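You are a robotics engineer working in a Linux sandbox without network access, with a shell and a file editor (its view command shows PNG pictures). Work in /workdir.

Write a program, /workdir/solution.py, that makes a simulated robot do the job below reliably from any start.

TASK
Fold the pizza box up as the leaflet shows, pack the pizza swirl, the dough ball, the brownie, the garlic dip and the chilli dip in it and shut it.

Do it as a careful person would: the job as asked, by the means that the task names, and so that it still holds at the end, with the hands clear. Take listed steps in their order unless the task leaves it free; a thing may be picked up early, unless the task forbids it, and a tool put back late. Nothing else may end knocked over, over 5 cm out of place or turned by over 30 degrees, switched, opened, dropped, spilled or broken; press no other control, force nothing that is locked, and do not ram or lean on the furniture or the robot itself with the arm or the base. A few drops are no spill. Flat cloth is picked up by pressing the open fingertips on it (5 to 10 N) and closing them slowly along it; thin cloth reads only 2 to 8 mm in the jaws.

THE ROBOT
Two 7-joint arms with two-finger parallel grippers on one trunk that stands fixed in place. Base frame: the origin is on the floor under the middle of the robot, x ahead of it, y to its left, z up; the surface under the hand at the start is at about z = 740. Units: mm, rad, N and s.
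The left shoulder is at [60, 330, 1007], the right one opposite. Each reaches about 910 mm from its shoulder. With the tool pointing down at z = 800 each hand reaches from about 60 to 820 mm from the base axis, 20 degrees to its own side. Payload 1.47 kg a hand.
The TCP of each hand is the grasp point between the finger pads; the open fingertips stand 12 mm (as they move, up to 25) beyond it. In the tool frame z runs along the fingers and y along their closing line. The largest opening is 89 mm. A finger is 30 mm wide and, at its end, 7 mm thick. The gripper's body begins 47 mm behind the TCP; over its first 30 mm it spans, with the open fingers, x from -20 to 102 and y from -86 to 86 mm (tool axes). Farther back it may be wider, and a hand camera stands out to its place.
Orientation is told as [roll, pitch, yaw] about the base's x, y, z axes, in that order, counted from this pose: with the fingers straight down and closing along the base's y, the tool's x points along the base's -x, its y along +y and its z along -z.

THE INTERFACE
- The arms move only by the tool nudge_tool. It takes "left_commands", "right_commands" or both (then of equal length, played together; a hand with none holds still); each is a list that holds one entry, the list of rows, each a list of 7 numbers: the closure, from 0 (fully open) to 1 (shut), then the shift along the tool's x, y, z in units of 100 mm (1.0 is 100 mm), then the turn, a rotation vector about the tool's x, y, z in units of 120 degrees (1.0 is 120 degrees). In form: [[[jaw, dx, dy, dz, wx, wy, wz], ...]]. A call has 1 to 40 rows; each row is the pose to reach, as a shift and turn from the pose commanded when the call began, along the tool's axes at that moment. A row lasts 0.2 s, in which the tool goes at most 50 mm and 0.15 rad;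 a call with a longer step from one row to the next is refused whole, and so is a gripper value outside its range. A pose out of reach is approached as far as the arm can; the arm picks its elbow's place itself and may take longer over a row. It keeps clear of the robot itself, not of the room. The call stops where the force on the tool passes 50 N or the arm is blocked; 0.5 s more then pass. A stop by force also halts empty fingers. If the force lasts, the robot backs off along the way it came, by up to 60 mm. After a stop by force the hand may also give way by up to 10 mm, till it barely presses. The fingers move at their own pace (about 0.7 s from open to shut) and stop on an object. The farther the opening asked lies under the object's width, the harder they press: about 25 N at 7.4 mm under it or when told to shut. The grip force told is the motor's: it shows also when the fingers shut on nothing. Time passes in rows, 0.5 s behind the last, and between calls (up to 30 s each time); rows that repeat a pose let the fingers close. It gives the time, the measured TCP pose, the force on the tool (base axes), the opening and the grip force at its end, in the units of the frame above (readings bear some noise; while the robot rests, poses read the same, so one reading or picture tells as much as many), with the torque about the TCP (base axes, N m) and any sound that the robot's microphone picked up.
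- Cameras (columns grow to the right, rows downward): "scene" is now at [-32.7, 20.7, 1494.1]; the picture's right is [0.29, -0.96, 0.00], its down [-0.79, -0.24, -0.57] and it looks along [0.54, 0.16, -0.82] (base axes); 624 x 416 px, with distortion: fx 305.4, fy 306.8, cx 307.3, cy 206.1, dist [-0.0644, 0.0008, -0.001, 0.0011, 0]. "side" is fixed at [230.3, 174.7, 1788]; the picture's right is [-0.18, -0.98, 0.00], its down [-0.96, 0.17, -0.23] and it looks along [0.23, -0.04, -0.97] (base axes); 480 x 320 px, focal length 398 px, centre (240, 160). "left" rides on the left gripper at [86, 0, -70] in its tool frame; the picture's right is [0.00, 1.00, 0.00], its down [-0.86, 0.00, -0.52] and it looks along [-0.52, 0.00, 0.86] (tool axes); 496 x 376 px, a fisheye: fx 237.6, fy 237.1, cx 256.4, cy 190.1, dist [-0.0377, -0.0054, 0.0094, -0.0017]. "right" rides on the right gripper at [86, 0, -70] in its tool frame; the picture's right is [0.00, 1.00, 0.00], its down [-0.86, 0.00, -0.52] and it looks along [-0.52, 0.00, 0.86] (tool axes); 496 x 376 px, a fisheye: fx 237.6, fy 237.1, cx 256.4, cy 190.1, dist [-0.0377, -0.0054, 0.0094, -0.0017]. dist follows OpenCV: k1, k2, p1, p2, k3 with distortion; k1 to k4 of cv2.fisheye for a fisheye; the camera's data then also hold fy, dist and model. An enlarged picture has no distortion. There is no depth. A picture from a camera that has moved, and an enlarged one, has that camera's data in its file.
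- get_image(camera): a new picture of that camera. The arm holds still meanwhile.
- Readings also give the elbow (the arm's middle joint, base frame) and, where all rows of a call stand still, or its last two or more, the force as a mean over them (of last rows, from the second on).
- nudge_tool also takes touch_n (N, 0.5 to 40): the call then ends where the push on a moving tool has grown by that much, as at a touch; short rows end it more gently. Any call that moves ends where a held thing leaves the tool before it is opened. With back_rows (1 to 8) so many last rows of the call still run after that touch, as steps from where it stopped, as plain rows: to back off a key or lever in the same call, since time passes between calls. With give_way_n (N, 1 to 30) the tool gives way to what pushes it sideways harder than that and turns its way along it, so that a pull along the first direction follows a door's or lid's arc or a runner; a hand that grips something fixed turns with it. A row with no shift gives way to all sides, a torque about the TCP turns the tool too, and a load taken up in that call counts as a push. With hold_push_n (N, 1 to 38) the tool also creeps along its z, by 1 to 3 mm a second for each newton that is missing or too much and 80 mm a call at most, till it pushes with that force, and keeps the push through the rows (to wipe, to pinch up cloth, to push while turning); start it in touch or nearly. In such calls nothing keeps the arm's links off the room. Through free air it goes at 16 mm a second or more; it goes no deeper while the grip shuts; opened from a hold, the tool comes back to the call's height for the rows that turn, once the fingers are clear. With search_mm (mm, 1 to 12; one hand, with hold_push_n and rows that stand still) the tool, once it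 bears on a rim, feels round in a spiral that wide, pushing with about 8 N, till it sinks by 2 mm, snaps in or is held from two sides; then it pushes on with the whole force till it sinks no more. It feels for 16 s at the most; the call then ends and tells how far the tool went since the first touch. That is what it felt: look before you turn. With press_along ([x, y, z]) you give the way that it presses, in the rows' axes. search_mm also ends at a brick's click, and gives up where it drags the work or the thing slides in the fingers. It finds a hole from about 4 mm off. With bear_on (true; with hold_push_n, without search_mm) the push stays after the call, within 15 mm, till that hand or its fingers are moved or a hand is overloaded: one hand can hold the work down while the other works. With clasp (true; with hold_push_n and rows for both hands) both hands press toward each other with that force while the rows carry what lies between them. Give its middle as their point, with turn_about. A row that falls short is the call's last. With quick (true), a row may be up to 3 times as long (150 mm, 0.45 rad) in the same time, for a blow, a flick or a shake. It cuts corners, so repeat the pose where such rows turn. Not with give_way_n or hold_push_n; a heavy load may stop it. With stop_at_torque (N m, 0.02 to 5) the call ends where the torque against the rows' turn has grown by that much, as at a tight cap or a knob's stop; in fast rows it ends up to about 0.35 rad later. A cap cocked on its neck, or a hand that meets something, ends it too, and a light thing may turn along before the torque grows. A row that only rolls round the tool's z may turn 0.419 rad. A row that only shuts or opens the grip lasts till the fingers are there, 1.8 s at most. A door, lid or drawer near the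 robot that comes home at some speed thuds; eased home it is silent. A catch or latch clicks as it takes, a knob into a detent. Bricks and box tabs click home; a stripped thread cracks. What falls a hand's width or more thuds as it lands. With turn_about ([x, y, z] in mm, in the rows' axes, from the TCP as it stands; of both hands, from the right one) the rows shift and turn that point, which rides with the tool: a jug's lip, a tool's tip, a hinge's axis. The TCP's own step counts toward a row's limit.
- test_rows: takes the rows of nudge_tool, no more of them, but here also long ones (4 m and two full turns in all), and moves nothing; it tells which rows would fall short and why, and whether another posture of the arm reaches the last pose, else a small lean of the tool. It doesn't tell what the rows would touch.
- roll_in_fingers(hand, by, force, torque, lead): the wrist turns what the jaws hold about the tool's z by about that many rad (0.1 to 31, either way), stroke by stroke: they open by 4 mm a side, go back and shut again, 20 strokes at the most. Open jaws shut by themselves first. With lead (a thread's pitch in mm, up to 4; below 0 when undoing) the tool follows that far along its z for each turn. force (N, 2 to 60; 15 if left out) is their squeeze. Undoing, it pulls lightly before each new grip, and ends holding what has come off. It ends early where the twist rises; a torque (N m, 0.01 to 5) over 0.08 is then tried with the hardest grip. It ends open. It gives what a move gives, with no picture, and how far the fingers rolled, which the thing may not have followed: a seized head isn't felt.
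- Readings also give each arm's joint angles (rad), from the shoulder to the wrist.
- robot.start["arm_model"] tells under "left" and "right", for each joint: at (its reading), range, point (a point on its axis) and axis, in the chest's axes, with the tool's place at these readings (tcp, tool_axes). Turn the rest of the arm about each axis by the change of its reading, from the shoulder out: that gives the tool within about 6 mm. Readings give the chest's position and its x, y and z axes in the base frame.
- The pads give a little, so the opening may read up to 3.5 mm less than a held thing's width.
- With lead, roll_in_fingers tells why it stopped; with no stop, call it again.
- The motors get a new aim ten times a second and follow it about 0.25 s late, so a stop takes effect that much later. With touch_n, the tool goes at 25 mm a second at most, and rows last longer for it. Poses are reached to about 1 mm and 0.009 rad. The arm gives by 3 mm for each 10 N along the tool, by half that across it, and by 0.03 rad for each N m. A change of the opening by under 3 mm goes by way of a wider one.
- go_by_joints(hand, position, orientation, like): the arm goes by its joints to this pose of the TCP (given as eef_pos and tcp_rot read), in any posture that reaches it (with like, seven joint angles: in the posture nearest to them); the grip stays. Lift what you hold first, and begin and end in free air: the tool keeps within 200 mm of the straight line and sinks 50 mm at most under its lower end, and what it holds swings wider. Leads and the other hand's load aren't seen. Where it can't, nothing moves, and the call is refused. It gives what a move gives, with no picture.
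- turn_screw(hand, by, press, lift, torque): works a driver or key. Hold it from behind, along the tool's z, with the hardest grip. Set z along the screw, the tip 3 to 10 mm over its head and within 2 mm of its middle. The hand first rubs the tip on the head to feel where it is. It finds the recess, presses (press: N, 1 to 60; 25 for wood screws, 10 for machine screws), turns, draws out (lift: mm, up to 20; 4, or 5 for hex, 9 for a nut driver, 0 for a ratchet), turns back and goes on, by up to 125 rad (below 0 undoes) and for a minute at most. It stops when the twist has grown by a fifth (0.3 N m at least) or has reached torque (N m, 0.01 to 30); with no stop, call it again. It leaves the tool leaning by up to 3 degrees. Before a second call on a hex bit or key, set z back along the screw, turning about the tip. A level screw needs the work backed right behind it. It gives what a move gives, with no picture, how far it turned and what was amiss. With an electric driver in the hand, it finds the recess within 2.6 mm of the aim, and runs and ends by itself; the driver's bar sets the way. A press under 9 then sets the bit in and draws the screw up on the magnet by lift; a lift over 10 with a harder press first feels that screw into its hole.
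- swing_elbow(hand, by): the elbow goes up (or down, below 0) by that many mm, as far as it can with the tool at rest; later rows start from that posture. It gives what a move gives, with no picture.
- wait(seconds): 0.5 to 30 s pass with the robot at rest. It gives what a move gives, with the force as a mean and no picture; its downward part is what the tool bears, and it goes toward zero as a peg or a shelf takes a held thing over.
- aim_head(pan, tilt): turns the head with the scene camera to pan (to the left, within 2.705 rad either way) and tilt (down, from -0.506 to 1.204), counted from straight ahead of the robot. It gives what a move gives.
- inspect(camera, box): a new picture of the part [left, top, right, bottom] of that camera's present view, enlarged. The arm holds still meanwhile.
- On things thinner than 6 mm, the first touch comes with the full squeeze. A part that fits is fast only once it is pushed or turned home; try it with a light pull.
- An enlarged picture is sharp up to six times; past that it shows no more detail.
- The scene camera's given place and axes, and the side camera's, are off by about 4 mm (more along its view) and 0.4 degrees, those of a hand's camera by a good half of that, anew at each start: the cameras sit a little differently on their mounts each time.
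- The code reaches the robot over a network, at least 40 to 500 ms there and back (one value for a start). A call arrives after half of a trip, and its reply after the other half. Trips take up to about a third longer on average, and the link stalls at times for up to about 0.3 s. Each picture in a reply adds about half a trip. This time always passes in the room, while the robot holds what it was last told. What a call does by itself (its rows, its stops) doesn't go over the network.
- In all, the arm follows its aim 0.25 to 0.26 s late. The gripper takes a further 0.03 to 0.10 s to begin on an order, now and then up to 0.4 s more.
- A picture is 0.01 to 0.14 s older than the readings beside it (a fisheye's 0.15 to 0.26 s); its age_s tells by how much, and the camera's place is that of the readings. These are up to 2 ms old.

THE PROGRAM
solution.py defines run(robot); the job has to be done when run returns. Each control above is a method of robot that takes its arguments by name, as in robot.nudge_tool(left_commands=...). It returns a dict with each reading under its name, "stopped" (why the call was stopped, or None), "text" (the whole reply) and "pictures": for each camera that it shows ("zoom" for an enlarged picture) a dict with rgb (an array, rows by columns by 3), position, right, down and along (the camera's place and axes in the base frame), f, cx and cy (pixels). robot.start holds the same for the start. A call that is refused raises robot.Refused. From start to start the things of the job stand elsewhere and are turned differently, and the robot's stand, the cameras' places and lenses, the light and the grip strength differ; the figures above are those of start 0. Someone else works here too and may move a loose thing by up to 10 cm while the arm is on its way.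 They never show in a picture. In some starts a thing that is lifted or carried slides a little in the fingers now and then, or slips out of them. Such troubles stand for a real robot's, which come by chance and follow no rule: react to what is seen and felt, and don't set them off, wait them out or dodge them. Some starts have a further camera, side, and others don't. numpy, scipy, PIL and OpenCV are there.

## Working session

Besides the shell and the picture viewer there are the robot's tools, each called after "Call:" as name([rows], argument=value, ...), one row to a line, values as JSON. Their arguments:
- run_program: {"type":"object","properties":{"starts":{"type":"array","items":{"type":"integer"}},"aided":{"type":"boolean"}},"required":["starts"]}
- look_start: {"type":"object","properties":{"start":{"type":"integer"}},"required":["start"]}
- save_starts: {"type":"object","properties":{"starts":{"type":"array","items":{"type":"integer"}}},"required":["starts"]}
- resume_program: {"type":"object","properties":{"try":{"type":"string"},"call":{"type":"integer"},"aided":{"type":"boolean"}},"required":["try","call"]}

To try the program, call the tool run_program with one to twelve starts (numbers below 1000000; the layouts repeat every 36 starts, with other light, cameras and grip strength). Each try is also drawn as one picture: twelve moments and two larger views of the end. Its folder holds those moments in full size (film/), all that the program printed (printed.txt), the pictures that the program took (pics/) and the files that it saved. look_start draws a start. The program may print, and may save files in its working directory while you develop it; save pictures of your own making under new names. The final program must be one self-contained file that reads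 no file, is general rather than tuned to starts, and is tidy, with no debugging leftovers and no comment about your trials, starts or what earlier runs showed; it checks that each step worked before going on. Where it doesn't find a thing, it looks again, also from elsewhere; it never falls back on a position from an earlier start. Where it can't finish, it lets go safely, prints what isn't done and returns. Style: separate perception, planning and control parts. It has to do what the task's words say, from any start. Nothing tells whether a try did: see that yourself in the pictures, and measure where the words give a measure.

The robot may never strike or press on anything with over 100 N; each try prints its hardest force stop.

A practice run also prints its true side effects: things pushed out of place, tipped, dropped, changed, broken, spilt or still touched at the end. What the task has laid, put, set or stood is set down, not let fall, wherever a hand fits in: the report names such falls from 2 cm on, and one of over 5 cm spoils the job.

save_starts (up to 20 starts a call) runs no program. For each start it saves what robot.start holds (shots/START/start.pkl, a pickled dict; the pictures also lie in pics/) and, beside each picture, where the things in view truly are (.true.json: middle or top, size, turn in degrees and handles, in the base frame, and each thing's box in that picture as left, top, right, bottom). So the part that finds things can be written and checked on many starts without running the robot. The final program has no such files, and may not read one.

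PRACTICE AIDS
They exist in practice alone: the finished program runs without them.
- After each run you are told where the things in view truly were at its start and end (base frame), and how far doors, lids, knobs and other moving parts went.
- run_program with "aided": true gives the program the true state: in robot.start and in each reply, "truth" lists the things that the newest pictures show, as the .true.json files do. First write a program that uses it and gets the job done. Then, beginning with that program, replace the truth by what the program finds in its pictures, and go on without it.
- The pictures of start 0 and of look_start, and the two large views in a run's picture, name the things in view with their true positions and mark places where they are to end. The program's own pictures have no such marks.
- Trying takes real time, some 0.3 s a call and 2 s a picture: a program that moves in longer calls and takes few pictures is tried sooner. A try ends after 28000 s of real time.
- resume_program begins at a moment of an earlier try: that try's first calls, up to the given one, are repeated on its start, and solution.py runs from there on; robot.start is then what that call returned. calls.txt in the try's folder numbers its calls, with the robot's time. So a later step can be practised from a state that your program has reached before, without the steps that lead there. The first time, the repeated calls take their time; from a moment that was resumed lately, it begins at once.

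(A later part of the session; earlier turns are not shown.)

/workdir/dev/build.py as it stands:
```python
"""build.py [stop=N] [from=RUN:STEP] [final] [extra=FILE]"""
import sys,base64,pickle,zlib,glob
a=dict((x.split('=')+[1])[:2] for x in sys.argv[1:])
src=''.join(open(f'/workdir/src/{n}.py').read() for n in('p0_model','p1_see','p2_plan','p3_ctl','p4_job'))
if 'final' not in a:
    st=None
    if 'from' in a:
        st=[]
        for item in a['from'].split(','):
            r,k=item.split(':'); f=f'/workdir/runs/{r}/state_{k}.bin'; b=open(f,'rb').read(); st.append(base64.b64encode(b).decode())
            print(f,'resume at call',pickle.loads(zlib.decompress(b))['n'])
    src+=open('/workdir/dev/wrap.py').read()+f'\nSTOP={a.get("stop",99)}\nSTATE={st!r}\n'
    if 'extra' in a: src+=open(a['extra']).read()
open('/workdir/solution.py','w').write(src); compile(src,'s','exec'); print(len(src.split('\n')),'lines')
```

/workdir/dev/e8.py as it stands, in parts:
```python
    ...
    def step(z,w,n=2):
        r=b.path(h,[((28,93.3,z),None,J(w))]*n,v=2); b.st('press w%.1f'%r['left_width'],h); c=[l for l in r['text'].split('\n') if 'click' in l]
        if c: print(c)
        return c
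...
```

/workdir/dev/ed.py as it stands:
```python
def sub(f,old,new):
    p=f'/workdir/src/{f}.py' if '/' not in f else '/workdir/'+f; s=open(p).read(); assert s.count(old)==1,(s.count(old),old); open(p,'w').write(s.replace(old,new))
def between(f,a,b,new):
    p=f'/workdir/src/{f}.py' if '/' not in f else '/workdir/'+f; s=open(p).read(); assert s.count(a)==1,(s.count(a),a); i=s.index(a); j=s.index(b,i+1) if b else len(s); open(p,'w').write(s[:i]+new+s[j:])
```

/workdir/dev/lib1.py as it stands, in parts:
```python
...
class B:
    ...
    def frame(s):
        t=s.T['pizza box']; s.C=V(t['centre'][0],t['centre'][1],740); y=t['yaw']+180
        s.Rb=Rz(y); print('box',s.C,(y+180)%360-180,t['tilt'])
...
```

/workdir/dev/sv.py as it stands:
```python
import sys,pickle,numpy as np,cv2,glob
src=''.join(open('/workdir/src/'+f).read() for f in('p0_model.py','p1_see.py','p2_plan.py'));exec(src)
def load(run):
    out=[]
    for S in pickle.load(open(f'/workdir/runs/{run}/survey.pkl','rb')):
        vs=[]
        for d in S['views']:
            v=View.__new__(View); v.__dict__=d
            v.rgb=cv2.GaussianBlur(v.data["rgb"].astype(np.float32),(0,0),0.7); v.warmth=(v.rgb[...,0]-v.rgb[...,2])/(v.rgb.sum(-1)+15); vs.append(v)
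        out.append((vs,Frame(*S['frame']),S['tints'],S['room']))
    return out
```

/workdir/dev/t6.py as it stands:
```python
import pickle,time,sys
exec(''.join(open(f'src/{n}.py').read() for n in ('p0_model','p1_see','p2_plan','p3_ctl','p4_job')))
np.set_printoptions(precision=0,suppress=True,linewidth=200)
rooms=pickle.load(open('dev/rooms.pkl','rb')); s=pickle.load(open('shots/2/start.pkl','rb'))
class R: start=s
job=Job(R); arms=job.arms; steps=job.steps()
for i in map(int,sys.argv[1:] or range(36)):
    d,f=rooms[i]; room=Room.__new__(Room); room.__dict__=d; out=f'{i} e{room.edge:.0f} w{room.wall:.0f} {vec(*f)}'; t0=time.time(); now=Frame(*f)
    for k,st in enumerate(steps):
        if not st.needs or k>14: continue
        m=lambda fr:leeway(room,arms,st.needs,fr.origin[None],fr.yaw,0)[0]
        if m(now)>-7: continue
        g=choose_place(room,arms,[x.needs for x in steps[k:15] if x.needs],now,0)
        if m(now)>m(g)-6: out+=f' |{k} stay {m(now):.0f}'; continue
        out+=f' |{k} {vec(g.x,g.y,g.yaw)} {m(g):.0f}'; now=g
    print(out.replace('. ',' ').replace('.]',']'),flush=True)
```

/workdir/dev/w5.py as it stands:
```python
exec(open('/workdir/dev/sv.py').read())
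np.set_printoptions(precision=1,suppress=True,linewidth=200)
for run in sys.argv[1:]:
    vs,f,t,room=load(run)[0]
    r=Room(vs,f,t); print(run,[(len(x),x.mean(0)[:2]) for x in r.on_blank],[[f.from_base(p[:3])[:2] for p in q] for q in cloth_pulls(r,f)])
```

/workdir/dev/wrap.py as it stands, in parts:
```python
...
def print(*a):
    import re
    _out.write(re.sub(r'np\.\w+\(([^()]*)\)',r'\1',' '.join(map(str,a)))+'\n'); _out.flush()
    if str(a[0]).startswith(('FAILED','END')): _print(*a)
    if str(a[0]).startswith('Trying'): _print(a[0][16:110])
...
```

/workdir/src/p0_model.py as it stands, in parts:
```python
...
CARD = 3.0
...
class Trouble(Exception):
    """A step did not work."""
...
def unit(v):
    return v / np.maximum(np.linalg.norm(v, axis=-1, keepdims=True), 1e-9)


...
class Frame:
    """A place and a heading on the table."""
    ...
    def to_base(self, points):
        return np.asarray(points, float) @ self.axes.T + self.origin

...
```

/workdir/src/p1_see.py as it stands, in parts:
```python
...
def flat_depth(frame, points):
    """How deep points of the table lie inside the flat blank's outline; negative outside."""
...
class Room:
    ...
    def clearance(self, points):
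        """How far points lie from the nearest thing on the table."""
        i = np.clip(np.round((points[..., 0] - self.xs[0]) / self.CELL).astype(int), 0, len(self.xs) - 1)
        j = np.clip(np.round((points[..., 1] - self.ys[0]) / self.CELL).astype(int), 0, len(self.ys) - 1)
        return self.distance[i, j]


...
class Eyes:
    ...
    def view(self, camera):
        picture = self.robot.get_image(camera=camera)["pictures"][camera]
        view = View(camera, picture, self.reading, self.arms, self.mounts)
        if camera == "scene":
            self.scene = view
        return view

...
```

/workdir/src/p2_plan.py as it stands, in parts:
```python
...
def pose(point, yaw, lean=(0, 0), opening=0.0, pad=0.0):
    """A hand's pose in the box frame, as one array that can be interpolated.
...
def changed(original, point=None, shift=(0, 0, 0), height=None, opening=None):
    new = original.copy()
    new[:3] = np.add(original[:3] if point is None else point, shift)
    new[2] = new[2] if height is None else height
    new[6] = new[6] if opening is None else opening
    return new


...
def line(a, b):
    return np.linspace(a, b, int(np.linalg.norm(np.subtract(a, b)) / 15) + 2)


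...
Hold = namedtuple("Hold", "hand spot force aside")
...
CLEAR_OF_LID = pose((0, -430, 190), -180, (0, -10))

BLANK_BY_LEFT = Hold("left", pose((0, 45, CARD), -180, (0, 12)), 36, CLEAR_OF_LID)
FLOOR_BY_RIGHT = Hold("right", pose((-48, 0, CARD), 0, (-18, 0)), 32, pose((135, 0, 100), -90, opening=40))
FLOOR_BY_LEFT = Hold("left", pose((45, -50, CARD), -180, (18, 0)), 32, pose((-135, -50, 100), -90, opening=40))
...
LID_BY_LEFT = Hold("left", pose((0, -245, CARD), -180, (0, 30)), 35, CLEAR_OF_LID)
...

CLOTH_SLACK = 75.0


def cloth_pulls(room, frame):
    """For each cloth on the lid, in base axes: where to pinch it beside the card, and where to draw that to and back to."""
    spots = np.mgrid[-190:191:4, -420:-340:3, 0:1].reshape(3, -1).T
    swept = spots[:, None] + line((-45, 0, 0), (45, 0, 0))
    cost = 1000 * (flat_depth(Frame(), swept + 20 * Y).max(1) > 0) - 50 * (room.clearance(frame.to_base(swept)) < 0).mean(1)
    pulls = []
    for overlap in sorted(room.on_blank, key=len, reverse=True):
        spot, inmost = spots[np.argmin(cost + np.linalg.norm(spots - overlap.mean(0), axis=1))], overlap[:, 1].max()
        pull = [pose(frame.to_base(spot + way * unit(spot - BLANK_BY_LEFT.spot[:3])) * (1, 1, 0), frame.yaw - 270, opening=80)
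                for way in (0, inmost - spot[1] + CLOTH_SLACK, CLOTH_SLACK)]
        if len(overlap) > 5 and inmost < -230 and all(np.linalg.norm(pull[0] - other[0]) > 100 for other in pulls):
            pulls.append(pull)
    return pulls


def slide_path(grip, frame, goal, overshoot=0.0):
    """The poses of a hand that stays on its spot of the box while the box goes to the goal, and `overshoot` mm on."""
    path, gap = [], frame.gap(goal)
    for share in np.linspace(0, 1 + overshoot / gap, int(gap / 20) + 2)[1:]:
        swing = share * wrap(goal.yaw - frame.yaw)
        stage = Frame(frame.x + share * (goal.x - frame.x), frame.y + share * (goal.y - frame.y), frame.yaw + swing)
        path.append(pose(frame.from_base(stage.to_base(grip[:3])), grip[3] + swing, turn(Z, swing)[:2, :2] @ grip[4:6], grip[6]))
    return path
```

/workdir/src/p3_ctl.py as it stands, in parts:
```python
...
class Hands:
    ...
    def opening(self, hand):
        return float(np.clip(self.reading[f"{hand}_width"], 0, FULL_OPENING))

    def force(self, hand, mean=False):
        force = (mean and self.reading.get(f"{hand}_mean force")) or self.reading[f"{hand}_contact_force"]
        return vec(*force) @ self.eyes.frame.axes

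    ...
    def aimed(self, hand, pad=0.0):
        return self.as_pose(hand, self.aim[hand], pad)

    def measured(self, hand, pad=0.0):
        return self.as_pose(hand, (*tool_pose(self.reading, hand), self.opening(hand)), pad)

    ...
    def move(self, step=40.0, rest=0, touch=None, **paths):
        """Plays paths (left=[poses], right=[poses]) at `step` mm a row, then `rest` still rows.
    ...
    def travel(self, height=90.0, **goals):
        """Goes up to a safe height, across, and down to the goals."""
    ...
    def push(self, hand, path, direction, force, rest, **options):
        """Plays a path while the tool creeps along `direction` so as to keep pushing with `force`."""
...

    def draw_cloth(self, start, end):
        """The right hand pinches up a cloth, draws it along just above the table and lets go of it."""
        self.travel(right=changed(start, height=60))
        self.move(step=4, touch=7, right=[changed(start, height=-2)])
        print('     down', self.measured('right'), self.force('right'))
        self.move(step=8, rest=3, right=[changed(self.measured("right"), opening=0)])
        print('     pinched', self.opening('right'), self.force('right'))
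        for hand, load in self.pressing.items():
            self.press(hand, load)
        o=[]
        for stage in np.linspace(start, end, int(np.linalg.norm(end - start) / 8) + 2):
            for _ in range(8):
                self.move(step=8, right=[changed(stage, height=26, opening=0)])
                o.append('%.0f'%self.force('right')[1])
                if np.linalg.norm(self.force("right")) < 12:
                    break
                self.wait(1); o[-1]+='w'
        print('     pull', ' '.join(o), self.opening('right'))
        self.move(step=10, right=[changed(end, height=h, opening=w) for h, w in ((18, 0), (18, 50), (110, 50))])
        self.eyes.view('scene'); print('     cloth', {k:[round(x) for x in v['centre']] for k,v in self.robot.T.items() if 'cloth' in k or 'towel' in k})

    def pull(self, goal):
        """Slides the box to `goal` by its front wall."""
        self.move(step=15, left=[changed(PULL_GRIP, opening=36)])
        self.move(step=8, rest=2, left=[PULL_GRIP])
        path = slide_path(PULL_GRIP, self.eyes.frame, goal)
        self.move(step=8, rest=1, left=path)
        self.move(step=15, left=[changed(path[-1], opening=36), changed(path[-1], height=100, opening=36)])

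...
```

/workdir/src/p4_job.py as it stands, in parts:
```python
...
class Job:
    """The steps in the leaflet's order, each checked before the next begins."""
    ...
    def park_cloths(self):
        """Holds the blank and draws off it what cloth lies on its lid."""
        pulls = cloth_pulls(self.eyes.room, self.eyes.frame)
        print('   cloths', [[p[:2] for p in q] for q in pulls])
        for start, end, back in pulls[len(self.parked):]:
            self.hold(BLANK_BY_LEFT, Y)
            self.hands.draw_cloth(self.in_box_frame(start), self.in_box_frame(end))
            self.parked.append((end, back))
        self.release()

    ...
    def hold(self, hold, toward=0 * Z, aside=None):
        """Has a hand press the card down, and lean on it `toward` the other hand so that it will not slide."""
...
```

Call:
run_program(starts=[13,32], aided=true)

```text
start 13: the program ran to its end; ended at 618 s after 451 calls; force stops 2, the hardest at 50 N; side effects: yellow cloth was pushed out of place; yellow cloth is still touched; picture: runs/071_start13/film.png
truly, at the start (base frame, mm): pizza box middle [413.0, 51.0, 741.0], turned 167.0 degrees; pizza swirl middle [550.0, 451.0, 761.0], turned -101.0 degrees; pizza box inside top [413.0, 49.0, 743.0], turned 167.0 degrees; dough ball middle [456.0, 468.0, 764.0], turned -61.0 degrees; brownie middle [363.0, 486.0, 760.0], turned -93.0 degrees; garlic dip middle [489.0, 383.0, 762.0], turned 79.0 degrees; chilli dip middle [395.0, 401.0, 762.0], turned 99.0 degrees; pizza box left side middle [528.0, 24.0, 741.0], turned to -0.0 degrees (shut 90.0, open 0.0); white serving board middle [449.0, 429.0, 745.0], turned 79.0 degrees; pizza box front wall middle [441.0, 171.0, 742.0], turned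 to 0.1 degrees (shut 90.0, open 0.0); pizza box back wall middle [385.0, -69.0, 742.0], turned to 0.0 degrees (shut 90.0, open 0.0); pizza box left front ear middle [556.0, 144.0, 742.0], turned to 0.1 degrees (shut 90.0, open 0.0); pizza box left back ear middle [501.0, -95.0, 742.0], turned to 0.0 degrees (shut 90.0, open 0.0); pizza box wall top middle [448.0, 200.0, 742.0], turned to -0.0 degrees (shut 90.0, open 0.0); pizza box right side middle [298.0, 77.0, 741.0], turned to 0.0 degrees (shut 90.0, open 0.0); pizza box inner wall middle [454.0, 229.0, 742.0], turned to -0.0 degrees (shut 90.0, open 0.0)
truly, at the end (base frame, mm): pizza box middle [358.0, -51.0, 741.0], turned 155.0 degrees; pizza swirl middle [550.0, 451.0, 761.0], turned -101.0 degrees; pizza box inside top [358.0, -53.0, 743.0], turned 155.0 degrees; dough ball middle [456.0, 468.0, 764.0], turned -61.0 degrees; brownie middle [363.0, 486.0, 760.0], turned -93.0 degrees; garlic dip middle [489.0, 383.0, 762.0], turned 79.0 degrees; chilli dip middle [395.0, 401.0, 762.0], turned 99.0 degrees; pizza box front wall middle [411.0, 60.0, 742.0], turned to 0.1 degrees (shut 90.0, open 0.0); pizza box wall top middle [423.0, 87.0, 742.0], turned to 0.1 degrees (shut 90.0, open 0.0); pizza box right side middle [251.0, -1.0, 742.0], turned to 0.5 degrees (shut 90.0, open 0.0); pizza box inner wall middle [436.0, 114.0, 742.0], turned to 0.0 degrees (shut 90.0, open 0.0); pizza box left side middle [465.0, -102.0, 742.0], turned to 0.4 degrees (shut 90.0, open 0.0); pizza box right front ear middle [303.0, 110.0, 742.0], turned to 0.6 degrees (shut 90.0, open 0.0); pizza box left front ear middle [517.0, 9.0, 742.0], turned to 0.5 degrees (shut 90.0, open 0.0); pizza box back wall middle [306.0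, -163.0, 742.0], turned to 1.0 degrees (shut 90.0, open 0.0); pizza box lid flap middle [208.0, -372.0, 750.0], turned to -2.1 degrees (shut 90.0, open 0.0)
truly, parts that move: pizza box left side turns from 90 (shut) to 0 (open) degrees: -0 at the start, -0 to 0.7 on the way, 0.4 at the end; pizza box front wall turns from 90 (shut) to 0 (open) degrees: 0.1 at the start, 0 to 1.7 on the way, 0.1 at the end; pizza box back wall turns from 90 (shut) to 0 (open) degrees: 0 at the start, 0 to 3.5 on the way, 1 at the end; pizza box left front ear turns from 90 (shut) to 0 (open) degrees: 0.1 at the start, 0 to 1.3 on the way, 0.5 at the end; pizza box left back ear turns from 90 (shut) to 0 (open) degrees: 0 at the start, 0 to 0 on the way, 0 at the end; pizza box wall top turns from 90 (shut) to 0 (open) degrees: -0 at the start, -0.1 to 0.5 on the way, 0.1 at the end; pizza box right side turns from 90 (shut) to 0 (open) degrees: 0 at the start, 0 to 0.8 on the way, 0.5 at the end; pizza box inner wall turns from 90 (shut) to 0 (open) degrees: -0 at the start, -0.1 to 0.3 on the way, 0 at the end
get the cloth off the blank: stopped in row 1 (left hand): the force on the tool passed its li
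get the cloth off the blank: the box has moved
get the cloth off the blank: stopped in row 1 (left hand): the force on the tool passed its li
END t=618 k1=1 k2=1 k3=-2

start 32: the program ran to its end; ended at 711 s after 529 calls; force stops 4, the hardest at 50 N; side effects: red towel was pushed out of place; picture: runs/071_start32/film.png
truly, at the start (base frame, mm): pizza box middle [482.0, 163.0, 741.0], turned 177.0 degrees; pizza swirl middle [474.0, 575.0, 761.0], turned -85.0 degrees; pizza box inside top [482.0, 161.0, 743.0], turned 177.0 degrees; dough ball middle [379.0, 567.0, 764.0], turned -45.0 degrees; brownie middle [285.0, 559.0, 760.0], turned -77.0 degrees; garlic dip middle [434.0, 493.0, 762.0], turned 95.0 degrees; chilli dip middle [338.0, 486.0, 762.0], turned 115.0 degrees; white serving board middle [383.0, 527.0, 745.0], turned 95.0 degrees; pizza box left back ear middle [593.0, 34.0, 741.0], turned to 0.0 degrees (shut 90.0, open 0.0); pizza box back wall middle [476.0, 40.0, 742.0], turned to 0.1 degrees (shut 90.0, open 0.0); pizza box left lid wing middle [577.0, -87.0, 743.0], turned to -0.0 degrees (shut 90.0, open 0.0); pizza box lid middle [469.0, -78.0, 743.0], turned to 0.7 degrees (shut 90.0, open 0.0); pizza box inner wall middle [491.0, 345.0, 742.0], turned to 0.0 degrees (shut 90.0, open 0.0); pizza box wall top middle [490.0, 316.0, 742.0], turned to 0.0 degrees (shut 90.0, open 0.0); pizza box left side middle [600.0, 157.0, 741.0], turned to 0.0 degrees (shut 90.0, open 0.0); pizza box right front ear middle [370.0, 291.0, 742.0], turned to 0.0 degrees (shut 90.0, open 0.0)
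truly, at the end (base frame, mm): pizza box middle [510.0, -37.0, 742.0], turned -180.0 degrees; pizza swirl middle [474.0, 575.0, 761.0], turned -85.0 degrees; pizza box inside top [510.0, -38.0, 744.0], turned -180.0 degrees; dough ball middle [379.0, 567.0, 764.0], turned -45.0 degrees; brownie middle [285.0, 559.0, 760.0], turned -77.0 degrees; garlic dip middle [434.0, 493.0, 762.0], turned 95.0 degrees; chilli dip middle [338.0, 486.0, 762.0], turned 115.0 degrees; pizza box front wall middle [509.0, 87.0, 742.0], turned to 0.8 degrees (shut 90.0, open 0.0); pizza box wall top middle [508.0, 117.0, 742.0], turned to 1.2 degrees (shut 90.0, open 0.0); pizza box inner wall middle [508.0, 146.0, 743.0], turned to 0.9 degrees (shut 90.0, open 0.0); pizza box right front ear middle [391.0, 85.0, 742.0], turned to 1.2 degrees (shut 90.0, open 0.0); red-striped towel middle [530.0, -457.0, 774.0]; pizza box left front ear middle [627.0, 87.0, 742.0], turned to 1.2 degrees (shut 90.0, open 0.0); pizza box lid flap middle [513.0, -391.0, 760.0], turned to -1.1 degrees (shut 90.0, open 0.0); pizza box right side middle [392.0, -38.0, 742.0], turned to 0.8 degrees (shut 90.0, open 0.0); pizza box left side middle [628.0, -36.0, 742.0], turned to 0.5 degrees (shut 90.0, open 0.0)
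truly, parts that move: pizza box left back ear turns from 90 (shut) to 0 (open) degrees: 0 at the start, 0 to 0 on the way, 0 at the end; pizza box back wall turns from 90 (shut) to 0 (open) degrees: 0.1 at the start, 0.1 to 2.5 on the way, 0.5 at the end; pizza box left lid wing turns from 90 (shut) to 0 (open) degrees: -0 at the start, -0 to -0 on the way, -0 at the end; pizza box lid turns from 90 (shut) to 0 (open) degrees: 0.7 at the start, 0.7 to 2 on the way, 1.9 at the end; pizza box inner wall turns from 90 (shut) to 0 (open) degrees: 0 at the start, -0.3 to 0.9 on the way, 0.9 at the end; pizza box wall top turns from 90 (shut) to 0 (open) degrees: 0 at the start, -0.3 to 1.3 on the way, 1.2 at the end; pizza box left side turns from 90 (shut) to 0 (open) degrees: 0 at the start, 0 to 0.7 on the way, 0.5 at the end; pizza box right front ear turns from 90 (shut) to 0 (open) degrees: 0 at the start, 0 to 2.6 on the way, 1.2 at the end
get the cloth off the blank: stopped in row 2 (left hand): the force on the tool passed its li
get the cloth off the blank: stopped in row 1 (left hand): the force on the tool passed its li
get the cloth off the blank: stopped in row 1 (left hand): the force on the tool passed its li
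get the cloth off the blank: stopped in row 1 (left hand): the force on the tool passed its li
FAILED call 525 Trouble('the box has moved') @ perform:1439 > park_cloths:1543 > hold:1566 > hover:1500 Ns=1 Ffe=1 Nfe=1 f1=1 f2=1 f3=1 k2=2 k3=-1
```

```bash
cd /workdir; for s in 13 32; do echo == $s; grep -v 'cloths\|==' runs/071_start$s/out.txt | cut -c1-330 | head -14; grep draw_cloth runs/071_start$s/calls_log.txt | awk '{print}' | sed -E 's/.*L\(still\) n0 \[ *([-0-9.]+) +([-0-9.]+).*F\[ *([-0-9.]+) +([-0-9.]+) +([-0-9.]+) *\].*\| R n[0-9]+ \[ *([-0-9.]+) +([-0-9.]+) +([-0-9.]+) *\].* w([0-9.]+) F\[ *([-0-9.]+) +([-0-9.]+) +([-0-9.]+).*/L\2,\4 R\7 w\9 /' | head -0; python - <<E
import re
o=[]
for l in open('runs/071_start$s/calls_log.txt'):
    m=re.match(r'(\d+) .*draw_cloth.*L\(still\) n0 \[(.*?)\].*?F\[(.*?)\].*\| R n\d+ \[(.*?)\].* w([\d.]+) F\[(.*?)\]',l)
    if m:
        g=[x.split() for x in m.groups()]; o.append('%s:R%.0f F%.0f w%.0f L%.0f'%(g[0][0],float(g[3][1]),float(g[5][1]),float(g[4][0]),float(g[2][1])))
    if 'limit' in l: o.append('SPIKE\n')
print(' | '.join(o[:75]))
E
done
```

```text
== 13
   survey True [413.3  50.5 -13.1] (602.0, 188.0, [253, 26]) {}
  look#21 t=30 [413.   50.3 -13.1] moved [-0.2 -0.2 -0. ] err [ 0.  -0.7 -0.1] tilt 0 k2=1
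     down [  24.9 -397.9    6.5 -269.7    0.1    0.    80.3    0. ] [0.2 0.3 2.2]
     pinched 7.9 [-0.5 -1.5  2.2]
Trying again to get the cloth off the blank: stopped in row 1 (left hand): the force on the tool passed its limit at 50 N (the readings are from after the stop); the commanded pose is now the measured one
  look#57 t=86 [400.4  21.9 -18.5] moved [-12.7 -28.4  -5.4] err [-0.6 -0.1 -0.5] tilt 0 k2=1 k3=-1
   !! 60 >hold>hover>travel>mind_elbows right hand out of reach, approached as far as the arm can: row 1
  look#64 t=93 [374.  -13.  -24.2] moved [-26.4 -34.9  -5.7] err [ 1.   0.  -0.2] tilt 1 Ffe=1 Nfe=1 f1=1 k2=1
Trying again to get the cloth off the blank: the box has moved
  look#68 t=100 [373.8 -13.  -24.2] moved [-0.2 -0.1  0. ] err [ 0.8 -0.  -0.2] tilt 1 Ffe=1 Nfe=1 f1=1 k2=1
   !! 71 >hold>hover>travel>mind_elbows right hand out of reach, approached as far as the arm can: row 1
  look#75 t=105 [365.3 -22.3 -25.6] moved [-8.5 -9.3 -1.4] err [ 2.3 -0.3  0.4] tilt 3 Ffe=1 Nfe=1 f1=2 k2=1
     down [  47.8 -385.7   13.7 -268.7    0.2   -0.2   79.4    0. ] [-0.   0.3  1. ]
     pinched 5.9 [-3.6 -1.   6.3]
28:R-400 F-0 w80 L-6 | 29:R-398 F-0 w80 L2 | 32:R-397 F-2 w8 L-6 | 34:R-399 F0 w7 L-4 | 35:R-406 F0 w7 L-5 | 36:R-414 F2 w7 L-5 | 37:R-420 F5 w7 L-5 | 38:R-429 F3 w7 L-5 | 39:R-436 F3 w7 L-6 | 40:R-444 F2 w7 L-6 | 41:R-452 F3 w7 L-6 | 42:R-459 F4 w7 L-5 | 43:R-466 F5 w7 L-6 | 44:R-475 F4 w6 L-6 | 45:R-482 F6 w6 L-6 | 46:R-487 F12 w6 L-5 | 48:R-488 F11 w6 L-7 | 49:R-498 F4 w4 L-8 | 50:R-503 F10 w4 L-8 | 51:R-508 F-0 w4 L-1 | SPIKE
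 | 82:R-387 F-3 w80 L-4 | 83:R-386 F-0 w79 L1 | 86:R-386 F-1 w6 L-5 | 87:R-387 F0 w5 L-5 | 88:R-393 F1 w5 L-6 | 89:R-399 F5 w5 L-5 | 90:R-404 F10 w5 L-5 | 91:R-410 F14 w5 L-8 | 93:R-410 F14 w5 L-6 | 95:R-410 F13 w5 L-8 | 97:R-410 F13 w5 L-7 | 99:R-411 F12 w5 L-7 | 101:R-411 F12 w5 L-7 | 103:R-411 F11 w5 L-8 | 104:R-420 F8 w3 L-8 | 105:R-423 F19 w3 L-8 | 107:R-424 F19 w3 L-8 | 109:R-424 F18 w3 L-8 | 111:R-424 F17 w3 L-8 | 113:R-423 F18 w3 L-8 | 115:R-423 F18 w3 L-9 | 117:R-424 F18 w3 L-9 | 119:R-424 F18 w3 L-9 | 121:R-428 F23 w3 L-11 | 123:R-429 F22 w3 L-11 | 125:R-429 F22 w3 L-11 | 127:R-429 F22 w3 L-12 | 129:R-429 F22 w3 L-12 | 131:R-429 F22 w3 L-12 | 133:R-429 F21 w3 L-13 | 135:R-429 F21 w3 L-13 | 137:R-431 F1 w3 L1 | SPIKE
 | 158:R-399 F-0 w80 L-5 | 159:R-400 F1 w80 L-5 | 160:R-400 F-0 w7 L-4 | 161:R-399 F1 w7 L-5 | 162:R-406 F4 w7 L-5 | 163:R-415 F2 w6 L-5 | 164:R-422 F6 w6 L-6 | 165:R-426 F11 w6 L-4 | 166:R-431 F16 w6 L-6 | 168:R-431 F15 w6 L-4 | 170:R-431 F15 w6 L-5 | 172:R-431 F15 w6 L-6 | 174:R-431 F15 w6 L-6 | 176:R-431 F16 w6 L-6 | 178:R-431 F15 w6 L-7 | 180:R-431 F15 w6 L-7 | 182:R-435 F19 w6 L-8 | 184:R-435 F20 w6 L-8 | 186:R-435 F19 w6 L-8 | 188:R-435 F20 w6 L-8 | 190:R-436 F19 w6 L-8
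== 32
   survey True [482.4 163.2  -3. ] (704.0, 192.0, [15, 462]) {}
  look#21 t=29 [482.2 163.1  -3. ] moved [-0.2 -0.1  0. ] err [ 0.2  0.1 -0. ] tilt 0 
     down [  42.7 -399.3    7.  -269.8    0.    -0.1   80.     0. ] [1.  1.1 2.4]
     pinched 8.6 [-1.2 -0.9  1.8]
     pull -1 0 1 2 3 7 8 13w 12w 10 0 1 2 4 7 5 10 12w 12w 11 16w 15w 16w 15w 14w 15w 15w 15w 20w 19w 19w 20w 18w 18w 18w 18w 24w 24w 24w 24w 22w 24w 22w 22w 24w 24w 24w 24w 25w 24w 25w 24w 27w 26w 27w 26w 25w 25w 25w 25w 23w 24w 23w 22w 23w 23w 23w 22w 26w 26w 25w 25w 26w 25w 26w 24w 23w 22w 22w 22w 22w 22w 23w 23w 23w 25w 24w 
Trying again to get the cloth off the blank: stopped in row 2 (left hand): the force on the tool passed its limit at 50 N (the readings are from after the stop); the commanded pose is now the measured one
  look#206 t=263 [485.7 152.4   0.2] moved [  3.4 -10.7   3.2] err [0.7 0.4 0.2] tilt 0 k1=1 k3=-5
  look#211 t=270 [485.8 152.5   0.1] moved [ 0.1  0.1 -0. ] err [0.8 0.5 0.1] tilt 0 k1=1 k3=-5
     down [  41.5 -398.6    5.5 -270.2    0.1   -0.    80.4    0. ] [0.6 0.8 2.5]
     pinched 2.3 [-0.6  0.7 -0.3]
Trying again to get the cloth off the blank: stopped in row 1 (left hand): the force on the tool passed its limit at 50 N (the readings are from after the stop); the commanded pose is now the measured one
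  look#251 t=336 [490.  128.6   0.1] moved [  4.2 -24.   -0.1] err [1.  1.6 0.1] tilt 0 Ns=1 k1=1 k3=-3
  look#256 t=344 [489.9 128.1   0. ] moved [-0.1 -0.4 -0.1] err [0.9 1.1 0. ] tilt 0 Ns=1 k1=2 k3=-3
     down [  38.6 -398.4    4.6 -269.6   -0.2   -0.4   79.8    0. ] [ 0.4 -1.  -0.4]
27:R-399 F0 w80 L-7 | 28:R-399 F0 w80 L-0 | 31:R-399 F-1 w9 L-8 | 32:R-398 F-0 w7 L-6 | 33:R-407 F0 w7 L-6 | 34:R-414 F1 w7 L-6 | 35:R-422 F2 w4 L-6 | 36:R-429 F3 w4 L-6 | 37:R-434 F7 w4 L-7 | 38:R-441 F8 w4 L-6 | 39:R-446 F13 w4 L-6 | 41:R-446 F12 w4 L-7 | 43:R-446 F10 w4 L-8 | 44:R-462 F0 w4 L-8 | 45:R-470 F1 w4 L-7 | 46:R-477 F2 w4 L-8 | 47:R-484 F4 w4 L-8 | 48:R-489 F7 w4 L-8 | 49:R-498 F5 w4 L-8 | 50:R-503 F10 w4 L-7 | 51:R-509 F12 w4 L-10 | 53:R-509 F12 w4 L-8 | 55:R-509 F11 w4 L-8 | 56:R-515 F16 w4 L-8 | 58:R-515 F16 w4 L-10 | 60:R-515 F16 w4 L-9 | 62:R-515 F15 w4 L-9 | 64:R-516 F14 w4 L-10 | 66:R-516 F16 w4 L-9 | 68:R-516 F16 w4 L-8 | 70:R-516 F15 w4 L-9 | 72:R-519 F20 w4 L-9 | 74:R-520 F19 w4 L-10 | 76:R-520 F19 w4 L-11 | 78:R-520 F20 w4 L-11 | 80:R-520 F18 w4 L-11 | 82:R-520 F18 w4 L-12 | 84:R-520 F18 w4 L-10 | 86:R-520 F18 w4 L-10 | 88:R-525 F24 w4 L-11 | 90:R-525 F24 w4 L-12 | 92:R-526 F24 w4 L-12 | 94:R-526 F24 w4 L-12 | 96:R-526 F22 w4 L-12 | 98:R-526 F24 w4 L-13 | 100:R-526 F22 w4 L-12 | 102:R-526 F22 w4 L-12 | 104:R-532 F24 w4 L-14 | 106:R-532 F24 w4 L-14 | 108:R-532 F24 w4 L-14 | 110:R-532 F24 w4 L-14 | 112:R-532 F24 w4 L-14 | 114:R-533 F24 w4 L-15 | 116:R-533 F25 w4 L-15 | 118:R-533 F24 w4 L-14 | 120:R-538 F27 w4 L-15 | 122:R-538 F26 w4 L-14 | 124:R-539 F27 w4 L-15 | 126:R-539 F26 w4 L-16 | 128:R-540 F26 w4 L-16 | 130:R-540 F25 w4 L-16 | 132:R-540 F25 w4 L-16 | 134:R-540 F25 w4 L-17 | 136:R-549 F23 w4 L-16 | 138:R-549 F24 w4 L-17 | 140:R-549 F23 w4 L-17 | 142:R-549 F22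 w4 L-17 | 144:R-549 F23 w4 L-16 | 146:R-549 F23 w4 L-17 | 148:R-549 F23 w4 L-16 | 150:R-549 F22 w4 L-16 | 152:R-555 F26 w3 L-17 | 154:R-555 F26 w3 L-18 | 156:R-556 F25 w3 L-17 | 158:R-556 F26 w3 L-18
```

```bash
cd /workdir; cat > /tmp/e.py <<'E'
exec(open('/workdir/dev/ed.py').read())
between('p2_plan','CLOTH_SLACK = 75.0','def slide_path','''CLOTH_SLACK = 75.0


def cloth_pulls(room, frame):
    """For each cloth on the lid, in base axes: where to pinch it beside the card, and where to draw that to and back to."""
    spots = np.mgrid[-190:191:4, -420:-340:3, 0:1].reshape(3, -1).T
    swept = spots[:, None] + line((-45, 0, 0), (45, 0, 0))
    cost = 1000 * (flat_depth(Frame(), swept + 20 * Y).max(1) > 0) - 50 * (room.clearance(frame.to_base(swept)) < 0).mean(1)
    pulls = []
    for overlap in sorted(room.on_blank, key=len, reverse=True):
        spot = spots[np.argmin(cost + np.linalg.norm(spots - overlap.mean(0), axis=1))]
        away = unit((spot - LID_BY_LEFT.spot[:3]) * (1, 1, 0))
        way = away * (np.max((spot - overlap) @ away) + CLOTH_SLACK)
        pull = [pose(frame.to_base(spot + share * way) * (1, 1, 0), frame.yaw - 270, opening=80) for share in (0, 1, 0.35)]
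        if len(overlap) > 5 and overlap[:, 1].max() < -260 and all(np.linalg.norm(pull[0] - p[0]) > 100 for p in pulls):
            pulls.append(pull)
    return pulls


''')
sub('p2_plan','''BLANK_BY_LEFT = Hold("left", pose((0, 45, CARD), -180, (0, 12)), 36, CLEAR_OF_LID)
''','')
sub('p4_job','self.hold(BLANK_BY_LEFT, Y)','self.hold(LID_BY_LEFT, Y)')
between('p3_ctl','    def draw_cloth(self, start, end):','    def pull(self, goal):','''    def tug(self, goal, force):
        """The right hand makes for a point, pulling with `force` at the most. Tells whether it got there."""
        gaps = [np.inf, np.inf]
        while True:
            way = goal - self.measured("right")[:3]
            gaps.append(np.linalg.norm(way))
            print('       tug', self.measured('right')[:3].round(), self.force('right').round(), round(self.opening('right')))
            if gaps[-1] < 22 or gaps[-1] > gaps[-3] - 6:
                return gaps[-1] < 22
            self.push("right", [self.aimed("right")], unit(way), force, int(np.clip(gaps[-1] / force, 2, 8)))

    def draw_cloth(self, start, end):
        """The right hand pinches up a cloth, draws it along and lets go of it. Where it is caught, it is pulled upward."""
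        self.travel(right=changed(start, height=60))
        self.move(step=4, touch=7, right=[changed(start, height=-2)])
        print('     down', self.measured('right'), self.force('right'))
        try:
            self.move(step=8, rest=3, right=[changed(self.measured("right"), opening=0)])
            self.move(step=10, right=[changed(start, height=26, opening=0)])
            for height in (190, 240):
                if self.tug(end[:3] + 26 * Z, 8):
                    break
                foot = changed(start, shift=40 * unit(start - end)[:3] + 70 * Z, opening=0)
                self.move(step=15, right=[foot])
                self.tug(changed(foot, height=height)[:3], 15)
            else:
                raise Trouble("the cloth is caught on the card")
            self.move(step=10, right=[changed(end, height=18, opening=0)])
        finally:
            self.move(step=10, right=[changed(self.aimed("right"), opening=60)])
        self.move(step=15, right=[changed(end, height=110, opening=60)])
        self.eyes.view('scene'); print('     cloth', {k:[round(x) for x in v['centre']] for k,v in self.robot.T.items() if 'cloth' in k or 'towel' in k})

''')
E
python /tmp/e.py; python dev/w5.py 068_start{32,13,26,19,21}; cat > /tmp/x.py <<'E'
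_perform=Job.perform
def perform(self,step,later):
    global ATTEMPTS
    ATTEMPTS=2 if 'cloth' in step.words else 5
    return _perform(self,step,later)
Job.perform=perform
E
python dev/build.py extra=/tmp/x.py; python dev/t6.py 2>&1 | head -0
```

```text
068_start32 [(15, array([ -75.3, -341.9])), (459, array([  40.7, -334.6]))] [[array([  42., -399.]), array([  89.4, -572.7]), array([  58.6, -459.8])], [array([-122., -375.]), array([-217.8, -477.1]), array([-155.5, -410.7])]]
068_start13 [(261, array([  24.5, -350.9])), (26, array([ 117.9, -305.5]))] [[array([  26., -399.]), array([  51.1, -547.9]), array([  34.8, -451.1])], [array([ 150., -342.]), array([ 262.2, -414.5]), array([ 189.3, -367.4])]]
068_start26 [(5, array([ -38.2, -374.7])), (17, array([  46.1, -368.5]))] [[array([  22., -399.]), array([  37.5, -507.8]), array([  27.4, -437.1])]]
068_start19 [(18, array([  36.2, -371.2]))] [[array([  18., -399.]), array([  30.2, -503.8]), array([  22.3, -435.7])]]
068_start21 [(171, array([   4.1, -364.2]))] [[array([   6., -399.]), array([  11. , -526.3]), array([   7.7, -443.5])]]
1949 lines
```

```bash
cd /workdir; cat > /tmp/e.py <<'E'
exec(open('/workdir/dev/ed.py').read())
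sub('p2_plan','''        away = unit((spot - LID_BY_LEFT.spot[:3]) * (1, 1, 0))
        way = away * (np.max((spot - overlap) @ away) + CLOTH_SLACK)
        pull = [pose(frame.to_base(spot + share * way) * (1, 1, 0), frame.yaw - 270, opening=80) for share in (0, 1, 0.35)]
''','''        way = (overlap[:, 1].max() - spot[1] + CLOTH_SLACK) * Y
        pull = [pose(frame.to_base(spot - share * way) * (1, 1, 0), frame.yaw - 270, opening=80) for share in (0, 1, 0.35)]
''')
E
python /tmp/e.py; python dev/w5.py 068_start32; python dev/build.py extra=/tmp/x.py; rm -rf dev/src_072; cp -r src dev/src_072
```

```text
068_start32 [(15, array([ -75.3, -341.9])), (459, array([  40.7, -334.6]))] [[array([  42., -399.]), array([  42. , -589.7]), array([  42. , -465.8])], [array([-122., -375.]), array([-122. , -493.4]), array([-122. , -416.4])]]
1948 lines
```

Call:
run_program(starts=[13,32,21,19,27,25,7,34,0,1,3,4], aided=true)

```text
start 13: the program ran to its end; ended at 97 s after 54 calls; force stops 2, the hardest at 50 N; side effects: none; picture: runs/072_start13/film.png
truly, at the start (base frame, mm): pizza box middle [413.0, 51.0, 741.0], turned 167.0 degrees; pizza swirl middle [550.0, 451.0, 761.0], turned -101.0 degrees; pizza box inside top [413.0, 49.0, 743.0], turned 167.0 degrees; dough ball middle [456.0, 468.0, 764.0], turned -61.0 degrees; brownie middle [363.0, 486.0, 760.0], turned -93.0 degrees; garlic dip middle [489.0, 383.0, 762.0], turned 79.0 degrees; chilli dip middle [395.0, 401.0, 762.0], turned 99.0 degrees; pizza box left side middle [528.0, 24.0, 741.0], turned to -0.0 degrees (shut 90.0, open 0.0); white serving board middle [449.0, 429.0, 745.0], turned 79.0 degrees; pizza box front wall middle [441.0, 171.0, 742.0], turned to 0.1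 degrees (shut 90.0, open 0.0); pizza box back wall middle [385.0, -69.0, 742.0], turned to 0.0 degrees (shut 90.0, open 0.0); pizza box left front ear middle [556.0, 144.0, 742.0], turned to 0.1 degrees (shut 90.0, open 0.0); pizza box left back ear middle [501.0, -95.0, 742.0], turned to 0.0 degrees (shut 90.0, open 0.0); pizza box wall top middle [448.0, 200.0, 742.0], turned to -0.0 degrees (shut 90.0, open 0.0); pizza box right side middle [298.0, 77.0, 741.0], turned to 0.0 degrees (shut 90.0, open 0.0); pizza box inner wall middle [454.0, 229.0, 742.0], turned to -0.0 degrees (shut 90.0, open 0.0)
truly, at the end (base frame, mm): pizza box middle [413.0, 63.0, 741.0], turned 168.0 degrees; pizza swirl middle [550.0, 451.0, 761.0], turned -101.0 degrees; pizza box inside top [412.0, 62.0, 743.0], turned 168.0 degrees; dough ball middle [456.0, 468.0, 764.0], turned -61.0 degrees; brownie middle [363.0, 486.0, 760.0], turned -93.0 degrees; garlic dip middle [489.0, 383.0, 762.0], turned 79.0 degrees; chilli dip middle [395.0, 401.0, 762.0], turned 99.0 degrees; pizza box back wall middle [388.0, -58.0, 742.0], turned to 0.0 degrees (shut 90.0, open 0.0); pizza box lid middle [364.0, -173.0, 743.0], turned to 0.7 degrees (shut 90.0, open 0.0); pizza box right lid wing middle [258.0, -155.0, 743.0], turned to 1.2 degrees (shut 90.0, open 0.0); pizza box left lid wing middle [469.0, -198.0, 743.0], turned to 1.3 degrees (shut 90.0, open 0.0); pizza box right back ear middle [272.0, -33.0, 742.0], turned to 0.4 degrees (shut 90.0, open 0.0); pizza box left back ear middle [504.0, -80.0, 742.0], turned to 0.2 degrees (shut 90.0, open 0.0); yellow cloth middle [324.0, -343.0, 758.0]; pizza box lid flap middle [341.0, -284.0, 745.0], turned to 1.7 degrees (shut 90.0, open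 0.0); pizza box right side middle [297.0, 87.0, 742.0], turned to 0.4 degrees (shut 90.0, open 0.0)
truly, parts that move: pizza box left side turns from 90 (shut) to 0 (open) degrees: -0 at the start, -0 to -0 on the way, -0 at the end; pizza box front wall turns from 90 (shut) to 0 (open) degrees: 0.1 at the start, 0.1 to 0.1 on the way, 0.1 at the end; pizza box back wall turns from 90 (shut) to 0 (open) degrees: 0 at the start, -0.3 to 0 on the way, 0 at the end; pizza box left front ear turns from 90 (shut) to 0 (open) degrees: 0.1 at the start, 0.1 to 0.1 on the way, 0.1 at the end; pizza box left back ear turns from 90 (shut) to 0 (open) degrees: 0 at the start, 0 to 0.2 on the way, 0.2 at the end; pizza box wall top turns from 90 (shut) to 0 (open) degrees: -0 at the start, -0 to -0 on the way, -0 at the end; pizza box right side turns from 90 (shut) to 0 (open) degrees: 0 at the start, 0 to 0.4 on the way, 0.4 at the end; pizza box inner wall turns from 90 (shut) to 0 (open) degrees: -0 at the start, -0 to -0 on the way, -0 at the end
get the cloth off the blank: stopped in row 16 (left hand): the force on the tool passed its l
FAILED call 47 Trouble('stopped in row 3 (left hand): the force on the tool passed its limit at 50 N (the readings are from after the stop); the commanded pose is now the measured one') @ perform:1946 > perform:1450 > park_cloths:1555 > draw_cloth:1305 > move:1166 k2=1 Fw=1 Nw=1

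start 32: the program ran to its end; ended at 256 s after 124 calls; force stops 0; side effects: none; picture: runs/072_start32/film.png
truly, at the start (base frame, mm): pizza box middle [482.0, 163.0, 741.0], turned 177.0 degrees; pizza swirl middle [474.0, 575.0, 761.0], turned -85.0 degrees; pizza box inside top [482.0, 161.0, 743.0], turned 177.0 degrees; dough ball middle [379.0, 567.0, 764.0], turned -45.0 degrees; brownie middle [285.0, 559.0, 760.0], turned -77.0 degrees; garlic dip middle [434.0, 493.0, 762.0], turned 95.0 degrees; chilli dip middle [338.0, 486.0, 762.0], turned 115.0 degrees; white serving board middle [383.0, 527.0, 745.0], turned 95.0 degrees; pizza box left back ear middle [593.0, 34.0, 741.0], turned to 0.0 degrees (shut 90.0, open 0.0); pizza box back wall middle [476.0, 40.0, 742.0], turned to 0.1 degrees (shut 90.0, open 0.0); pizza box left lid wing middle [577.0, -87.0, 743.0], turned to -0.0 degrees (shut 90.0, open 0.0); pizza box lid middle [469.0, -78.0, 743.0], turned to 0.7 degrees (shut 90.0, open 0.0); pizza box inner wall middle [491.0, 345.0, 742.0], turned to 0.0 degrees (shut 90.0, open 0.0); pizza box wall top middle [490.0, 316.0, 742.0], turned to 0.0 degrees (shut 90.0, open 0.0); pizza box left side middle [600.0, 157.0, 741.0], turned to 0.0 degrees (shut 90.0, open 0.0); pizza box right front ear middle [370.0, 291.0, 742.0], turned to 0.0 degrees (shut 90.0, open 0.0)
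truly, at the end (base frame, mm): pizza box middle [488.0, 169.0, 741.0], turned 176.0 degrees; pizza swirl middle [474.0, 575.0, 761.0], turned -85.0 degrees; pizza box inside top [488.0, 167.0, 743.0], turned 176.0 degrees; dough ball middle [379.0, 567.0, 764.0], turned -45.0 degrees; brownie middle [285.0, 559.0, 760.0], turned -77.0 degrees; garlic dip middle [434.0, 493.0, 762.0], turned 95.0 degrees; chilli dip middle [338.0, 486.0, 762.0], turned 115.0 degrees; pizza box back wall middle [480.0, 46.0, 742.0], turned to 0.1 degrees (shut 90.0, open 0.0); pizza box lid middle [472.0, -71.0, 745.0], turned to 2.0 degrees (shut 90.0, open 0.0); pizza box left back ear middle [598.0, 39.0, 742.0], turned to 1.1 degrees (shut 90.0, open 0.0); pizza box right back ear middle [362.0, 55.0, 742.0], turned to 0.2 degrees (shut 90.0, open 0.0); pizza box left lid wing middle [579.0, -82.0, 745.0], turned to 0.1 degrees (shut 90.0, open 0.0); pizza box right lid wing middle [364.0, -68.0, 745.0], turned to 0.7 degrees (shut 90.0, open 0.0); red-striped towel middle [494.0, -182.0, 767.0]; pizza box lid flap middle [464.0, -184.0, 752.0], turned to 8.3 degrees (shut 90.0, open 0.0); yellow cloth middle [318.0, -254.0, 760.0]
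truly, parts that move: pizza box left back ear turns from 90 (shut) to 0 (open) degrees: 0 at the start, 0 to 1.3 on the way, 1.1 at the end; pizza box back wall turns from 90 (shut) to 0 (open) degrees: 0.1 at the start, -0.2 to 0.1 on the way, 0.1 at the end; pizza box left lid wing turns from 90 (shut) to 0 (open) degrees: -0 at the start, -0 to 0.1 on the way, 0.1 at the end; pizza box lid turns from 90 (shut) to 0 (open) degrees: 0.7 at the start, 0.1 to 2 on the way, 2 at the end; pizza box inner wall turns from 90 (shut) to 0 (open) degrees: 0 at the start, 0 to 0 on the way, 0 at the end; pizza box wall top turns from 90 (shut) to 0 (open) degrees: 0 at the start, 0 to 0 on the way, 0 at the end; pizza box left side turns from 90 (shut) to 0 (open) degrees: 0 at the start, 0 to 0 on the way, 0 at the end; pizza box right front ear turns from 90 (shut) to 0 (open) degrees: 0 at the start, 0 to 0 on the way, 0 at the end
get the cloth off the blank: the cloth is caught on the card
FAILED call 118 Trouble('the cloth is caught on the card') @ perform:1946 > perform:1450 > park_cloths:1555 > draw_cloth:1317 Fbe=1 k2=1 k3=7

start 21: the program ran to its end; ended at 98 s after 50 calls; force stops 2, the hardest at 50 N; side effects: none; picture: runs/072_start21/film.png
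truly, at the start (base frame, mm): pizza box middle [412.0, 179.0, 741.0], turned -158.0 degrees; pizza swirl middle [345.0, 471.0, 761.0], turned 104.0 degrees; pizza box inside top [413.0, 177.0, 743.0], turned -158.0 degrees; dough ball middle [437.0, 494.0, 764.0], turned 144.0 degrees; brownie middle [529.0, 518.0, 760.0], turned 112.0 degrees; garlic dip middle [371.0, 558.0, 762.0], turned -76.0 degrees; chilli dip middle [464.0, 582.0, 762.0], turned -56.0 degrees; pizza box back wall middle [459.0, 65.0, 742.0], turned to 0.0 degrees (shut 90.0, open 0.0); pizza box left back ear middle [568.0, 111.0, 741.0], turned to 0.0 degrees (shut 90.0, open 0.0); pizza box right back ear middle [350.0, 20.0, 741.0], turned to 0.0 degrees (shut 90.0, open 0.0); pizza box lid middle [505.0, -44.0, 742.0], turned to 0.5 degrees (shut 90.0, open 0.0); white serving board middle [427.0, 533.0, 745.0], turned -76.0 degrees; pizza box left side middle [521.0, 224.0, 741.0], turned to 0.0 degrees (shut 90.0, open 0.0); pizza box left lid wing middle [606.0, -6.0, 742.0], turned to -0.0 degrees (shut 90.0, open 0.0); pizza box right side middle [303.0, 134.0, 741.0], turned to 0.0 degrees (shut 90.0, open 0.0); pizza box right lid wing middle [406.0, -89.0, 742.0], turned to -0.0 degrees (shut 90.0, open 0.0)
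truly, at the end (base frame, mm): pizza box middle [411.0, 183.0, 741.0], turned -157.0 degrees; pizza swirl middle [345.0, 471.0, 761.0], turned 104.0 degrees; pizza box inside top [411.0, 181.0, 743.0], turned -157.0 degrees; dough ball middle [437.0, 494.0, 764.0], turned 144.0 degrees; brownie middle [529.0, 518.0, 760.0], turned 112.0 degrees; garlic dip middle [371.0, 558.0, 762.0], turned -76.0 degrees; chilli dip middle [464.0, 582.0, 762.0], turned -56.0 degrees; pizza box back wall middle [458.0, 69.0, 742.0], turned to 0.0 degrees (shut 90.0, open 0.0); pizza box lid middle [503.0, -40.0, 742.0], turned to 0.4 degrees (shut 90.0, open 0.0); pizza box right back ear middle [349.0, 24.0, 742.0], turned to 0.4 degrees (shut 90.0, open 0.0); pizza box left back ear middle [567.0, 115.0, 742.0], turned to 0.3 degrees (shut 90.0, open 0.0); pizza box right lid wing middle [405.0, -85.0, 743.0], turned to 1.2 degrees (shut 90.0, open 0.0); pizza box left lid wing middle [604.0, -2.0, 743.0], turned to 1.0 degrees (shut 90.0, open 0.0); red-striped towel middle [540.0, -219.0, 757.0]; pizza box lid flap middle [547.0, -145.0, 744.0], turned to 1.6 degrees (shut 90.0, open 0.0); pizza box right side middle [302.0, 138.0, 742.0], turned to 0.3 degrees (shut 90.0, open 0.0)
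truly, parts that move: pizza box back wall turns from 90 (shut) to 0 (open) degrees: 0 at the start, -0.1 to 0 on the way, 0 at the end; pizza box left back ear turns from 90 (shut) to 0 (open) degrees: 0 at the start, 0 to 0.3 on the way, 0.3 at the end; pizza box right back ear turns from 90 (shut) to 0 (open) degrees: 0 at the start, 0 to 0.4 on the way, 0.4 at the end; pizza box lid turns from 90 (shut) to 0 (open) degrees: 0.5 at the start, 0 to 0.5 on the way, 0.4 at the end; pizza box left side turns from 90 (shut) to 0 (open) degrees: 0 at the start, 0 to 0 on the way, 0 at the end; pizza box left lid wing turns from 90 (shut) to 0 (open) degrees: -0 at the start, -0 to 1 on the way, 1 at the end; pizza box right side turns from 90 (shut) to 0 (open) degrees: 0 at the start, 0 to 0.3 on the way, 0.3 at the end; pizza box right lid wing turns from 90 (shut) to 0 (open) degrees: -0 at the start, -0 to 1.2 on the way, 1.2 at the end
get the cloth off the blank: stopped in row 7 (left hand): the force on the tool passed its li
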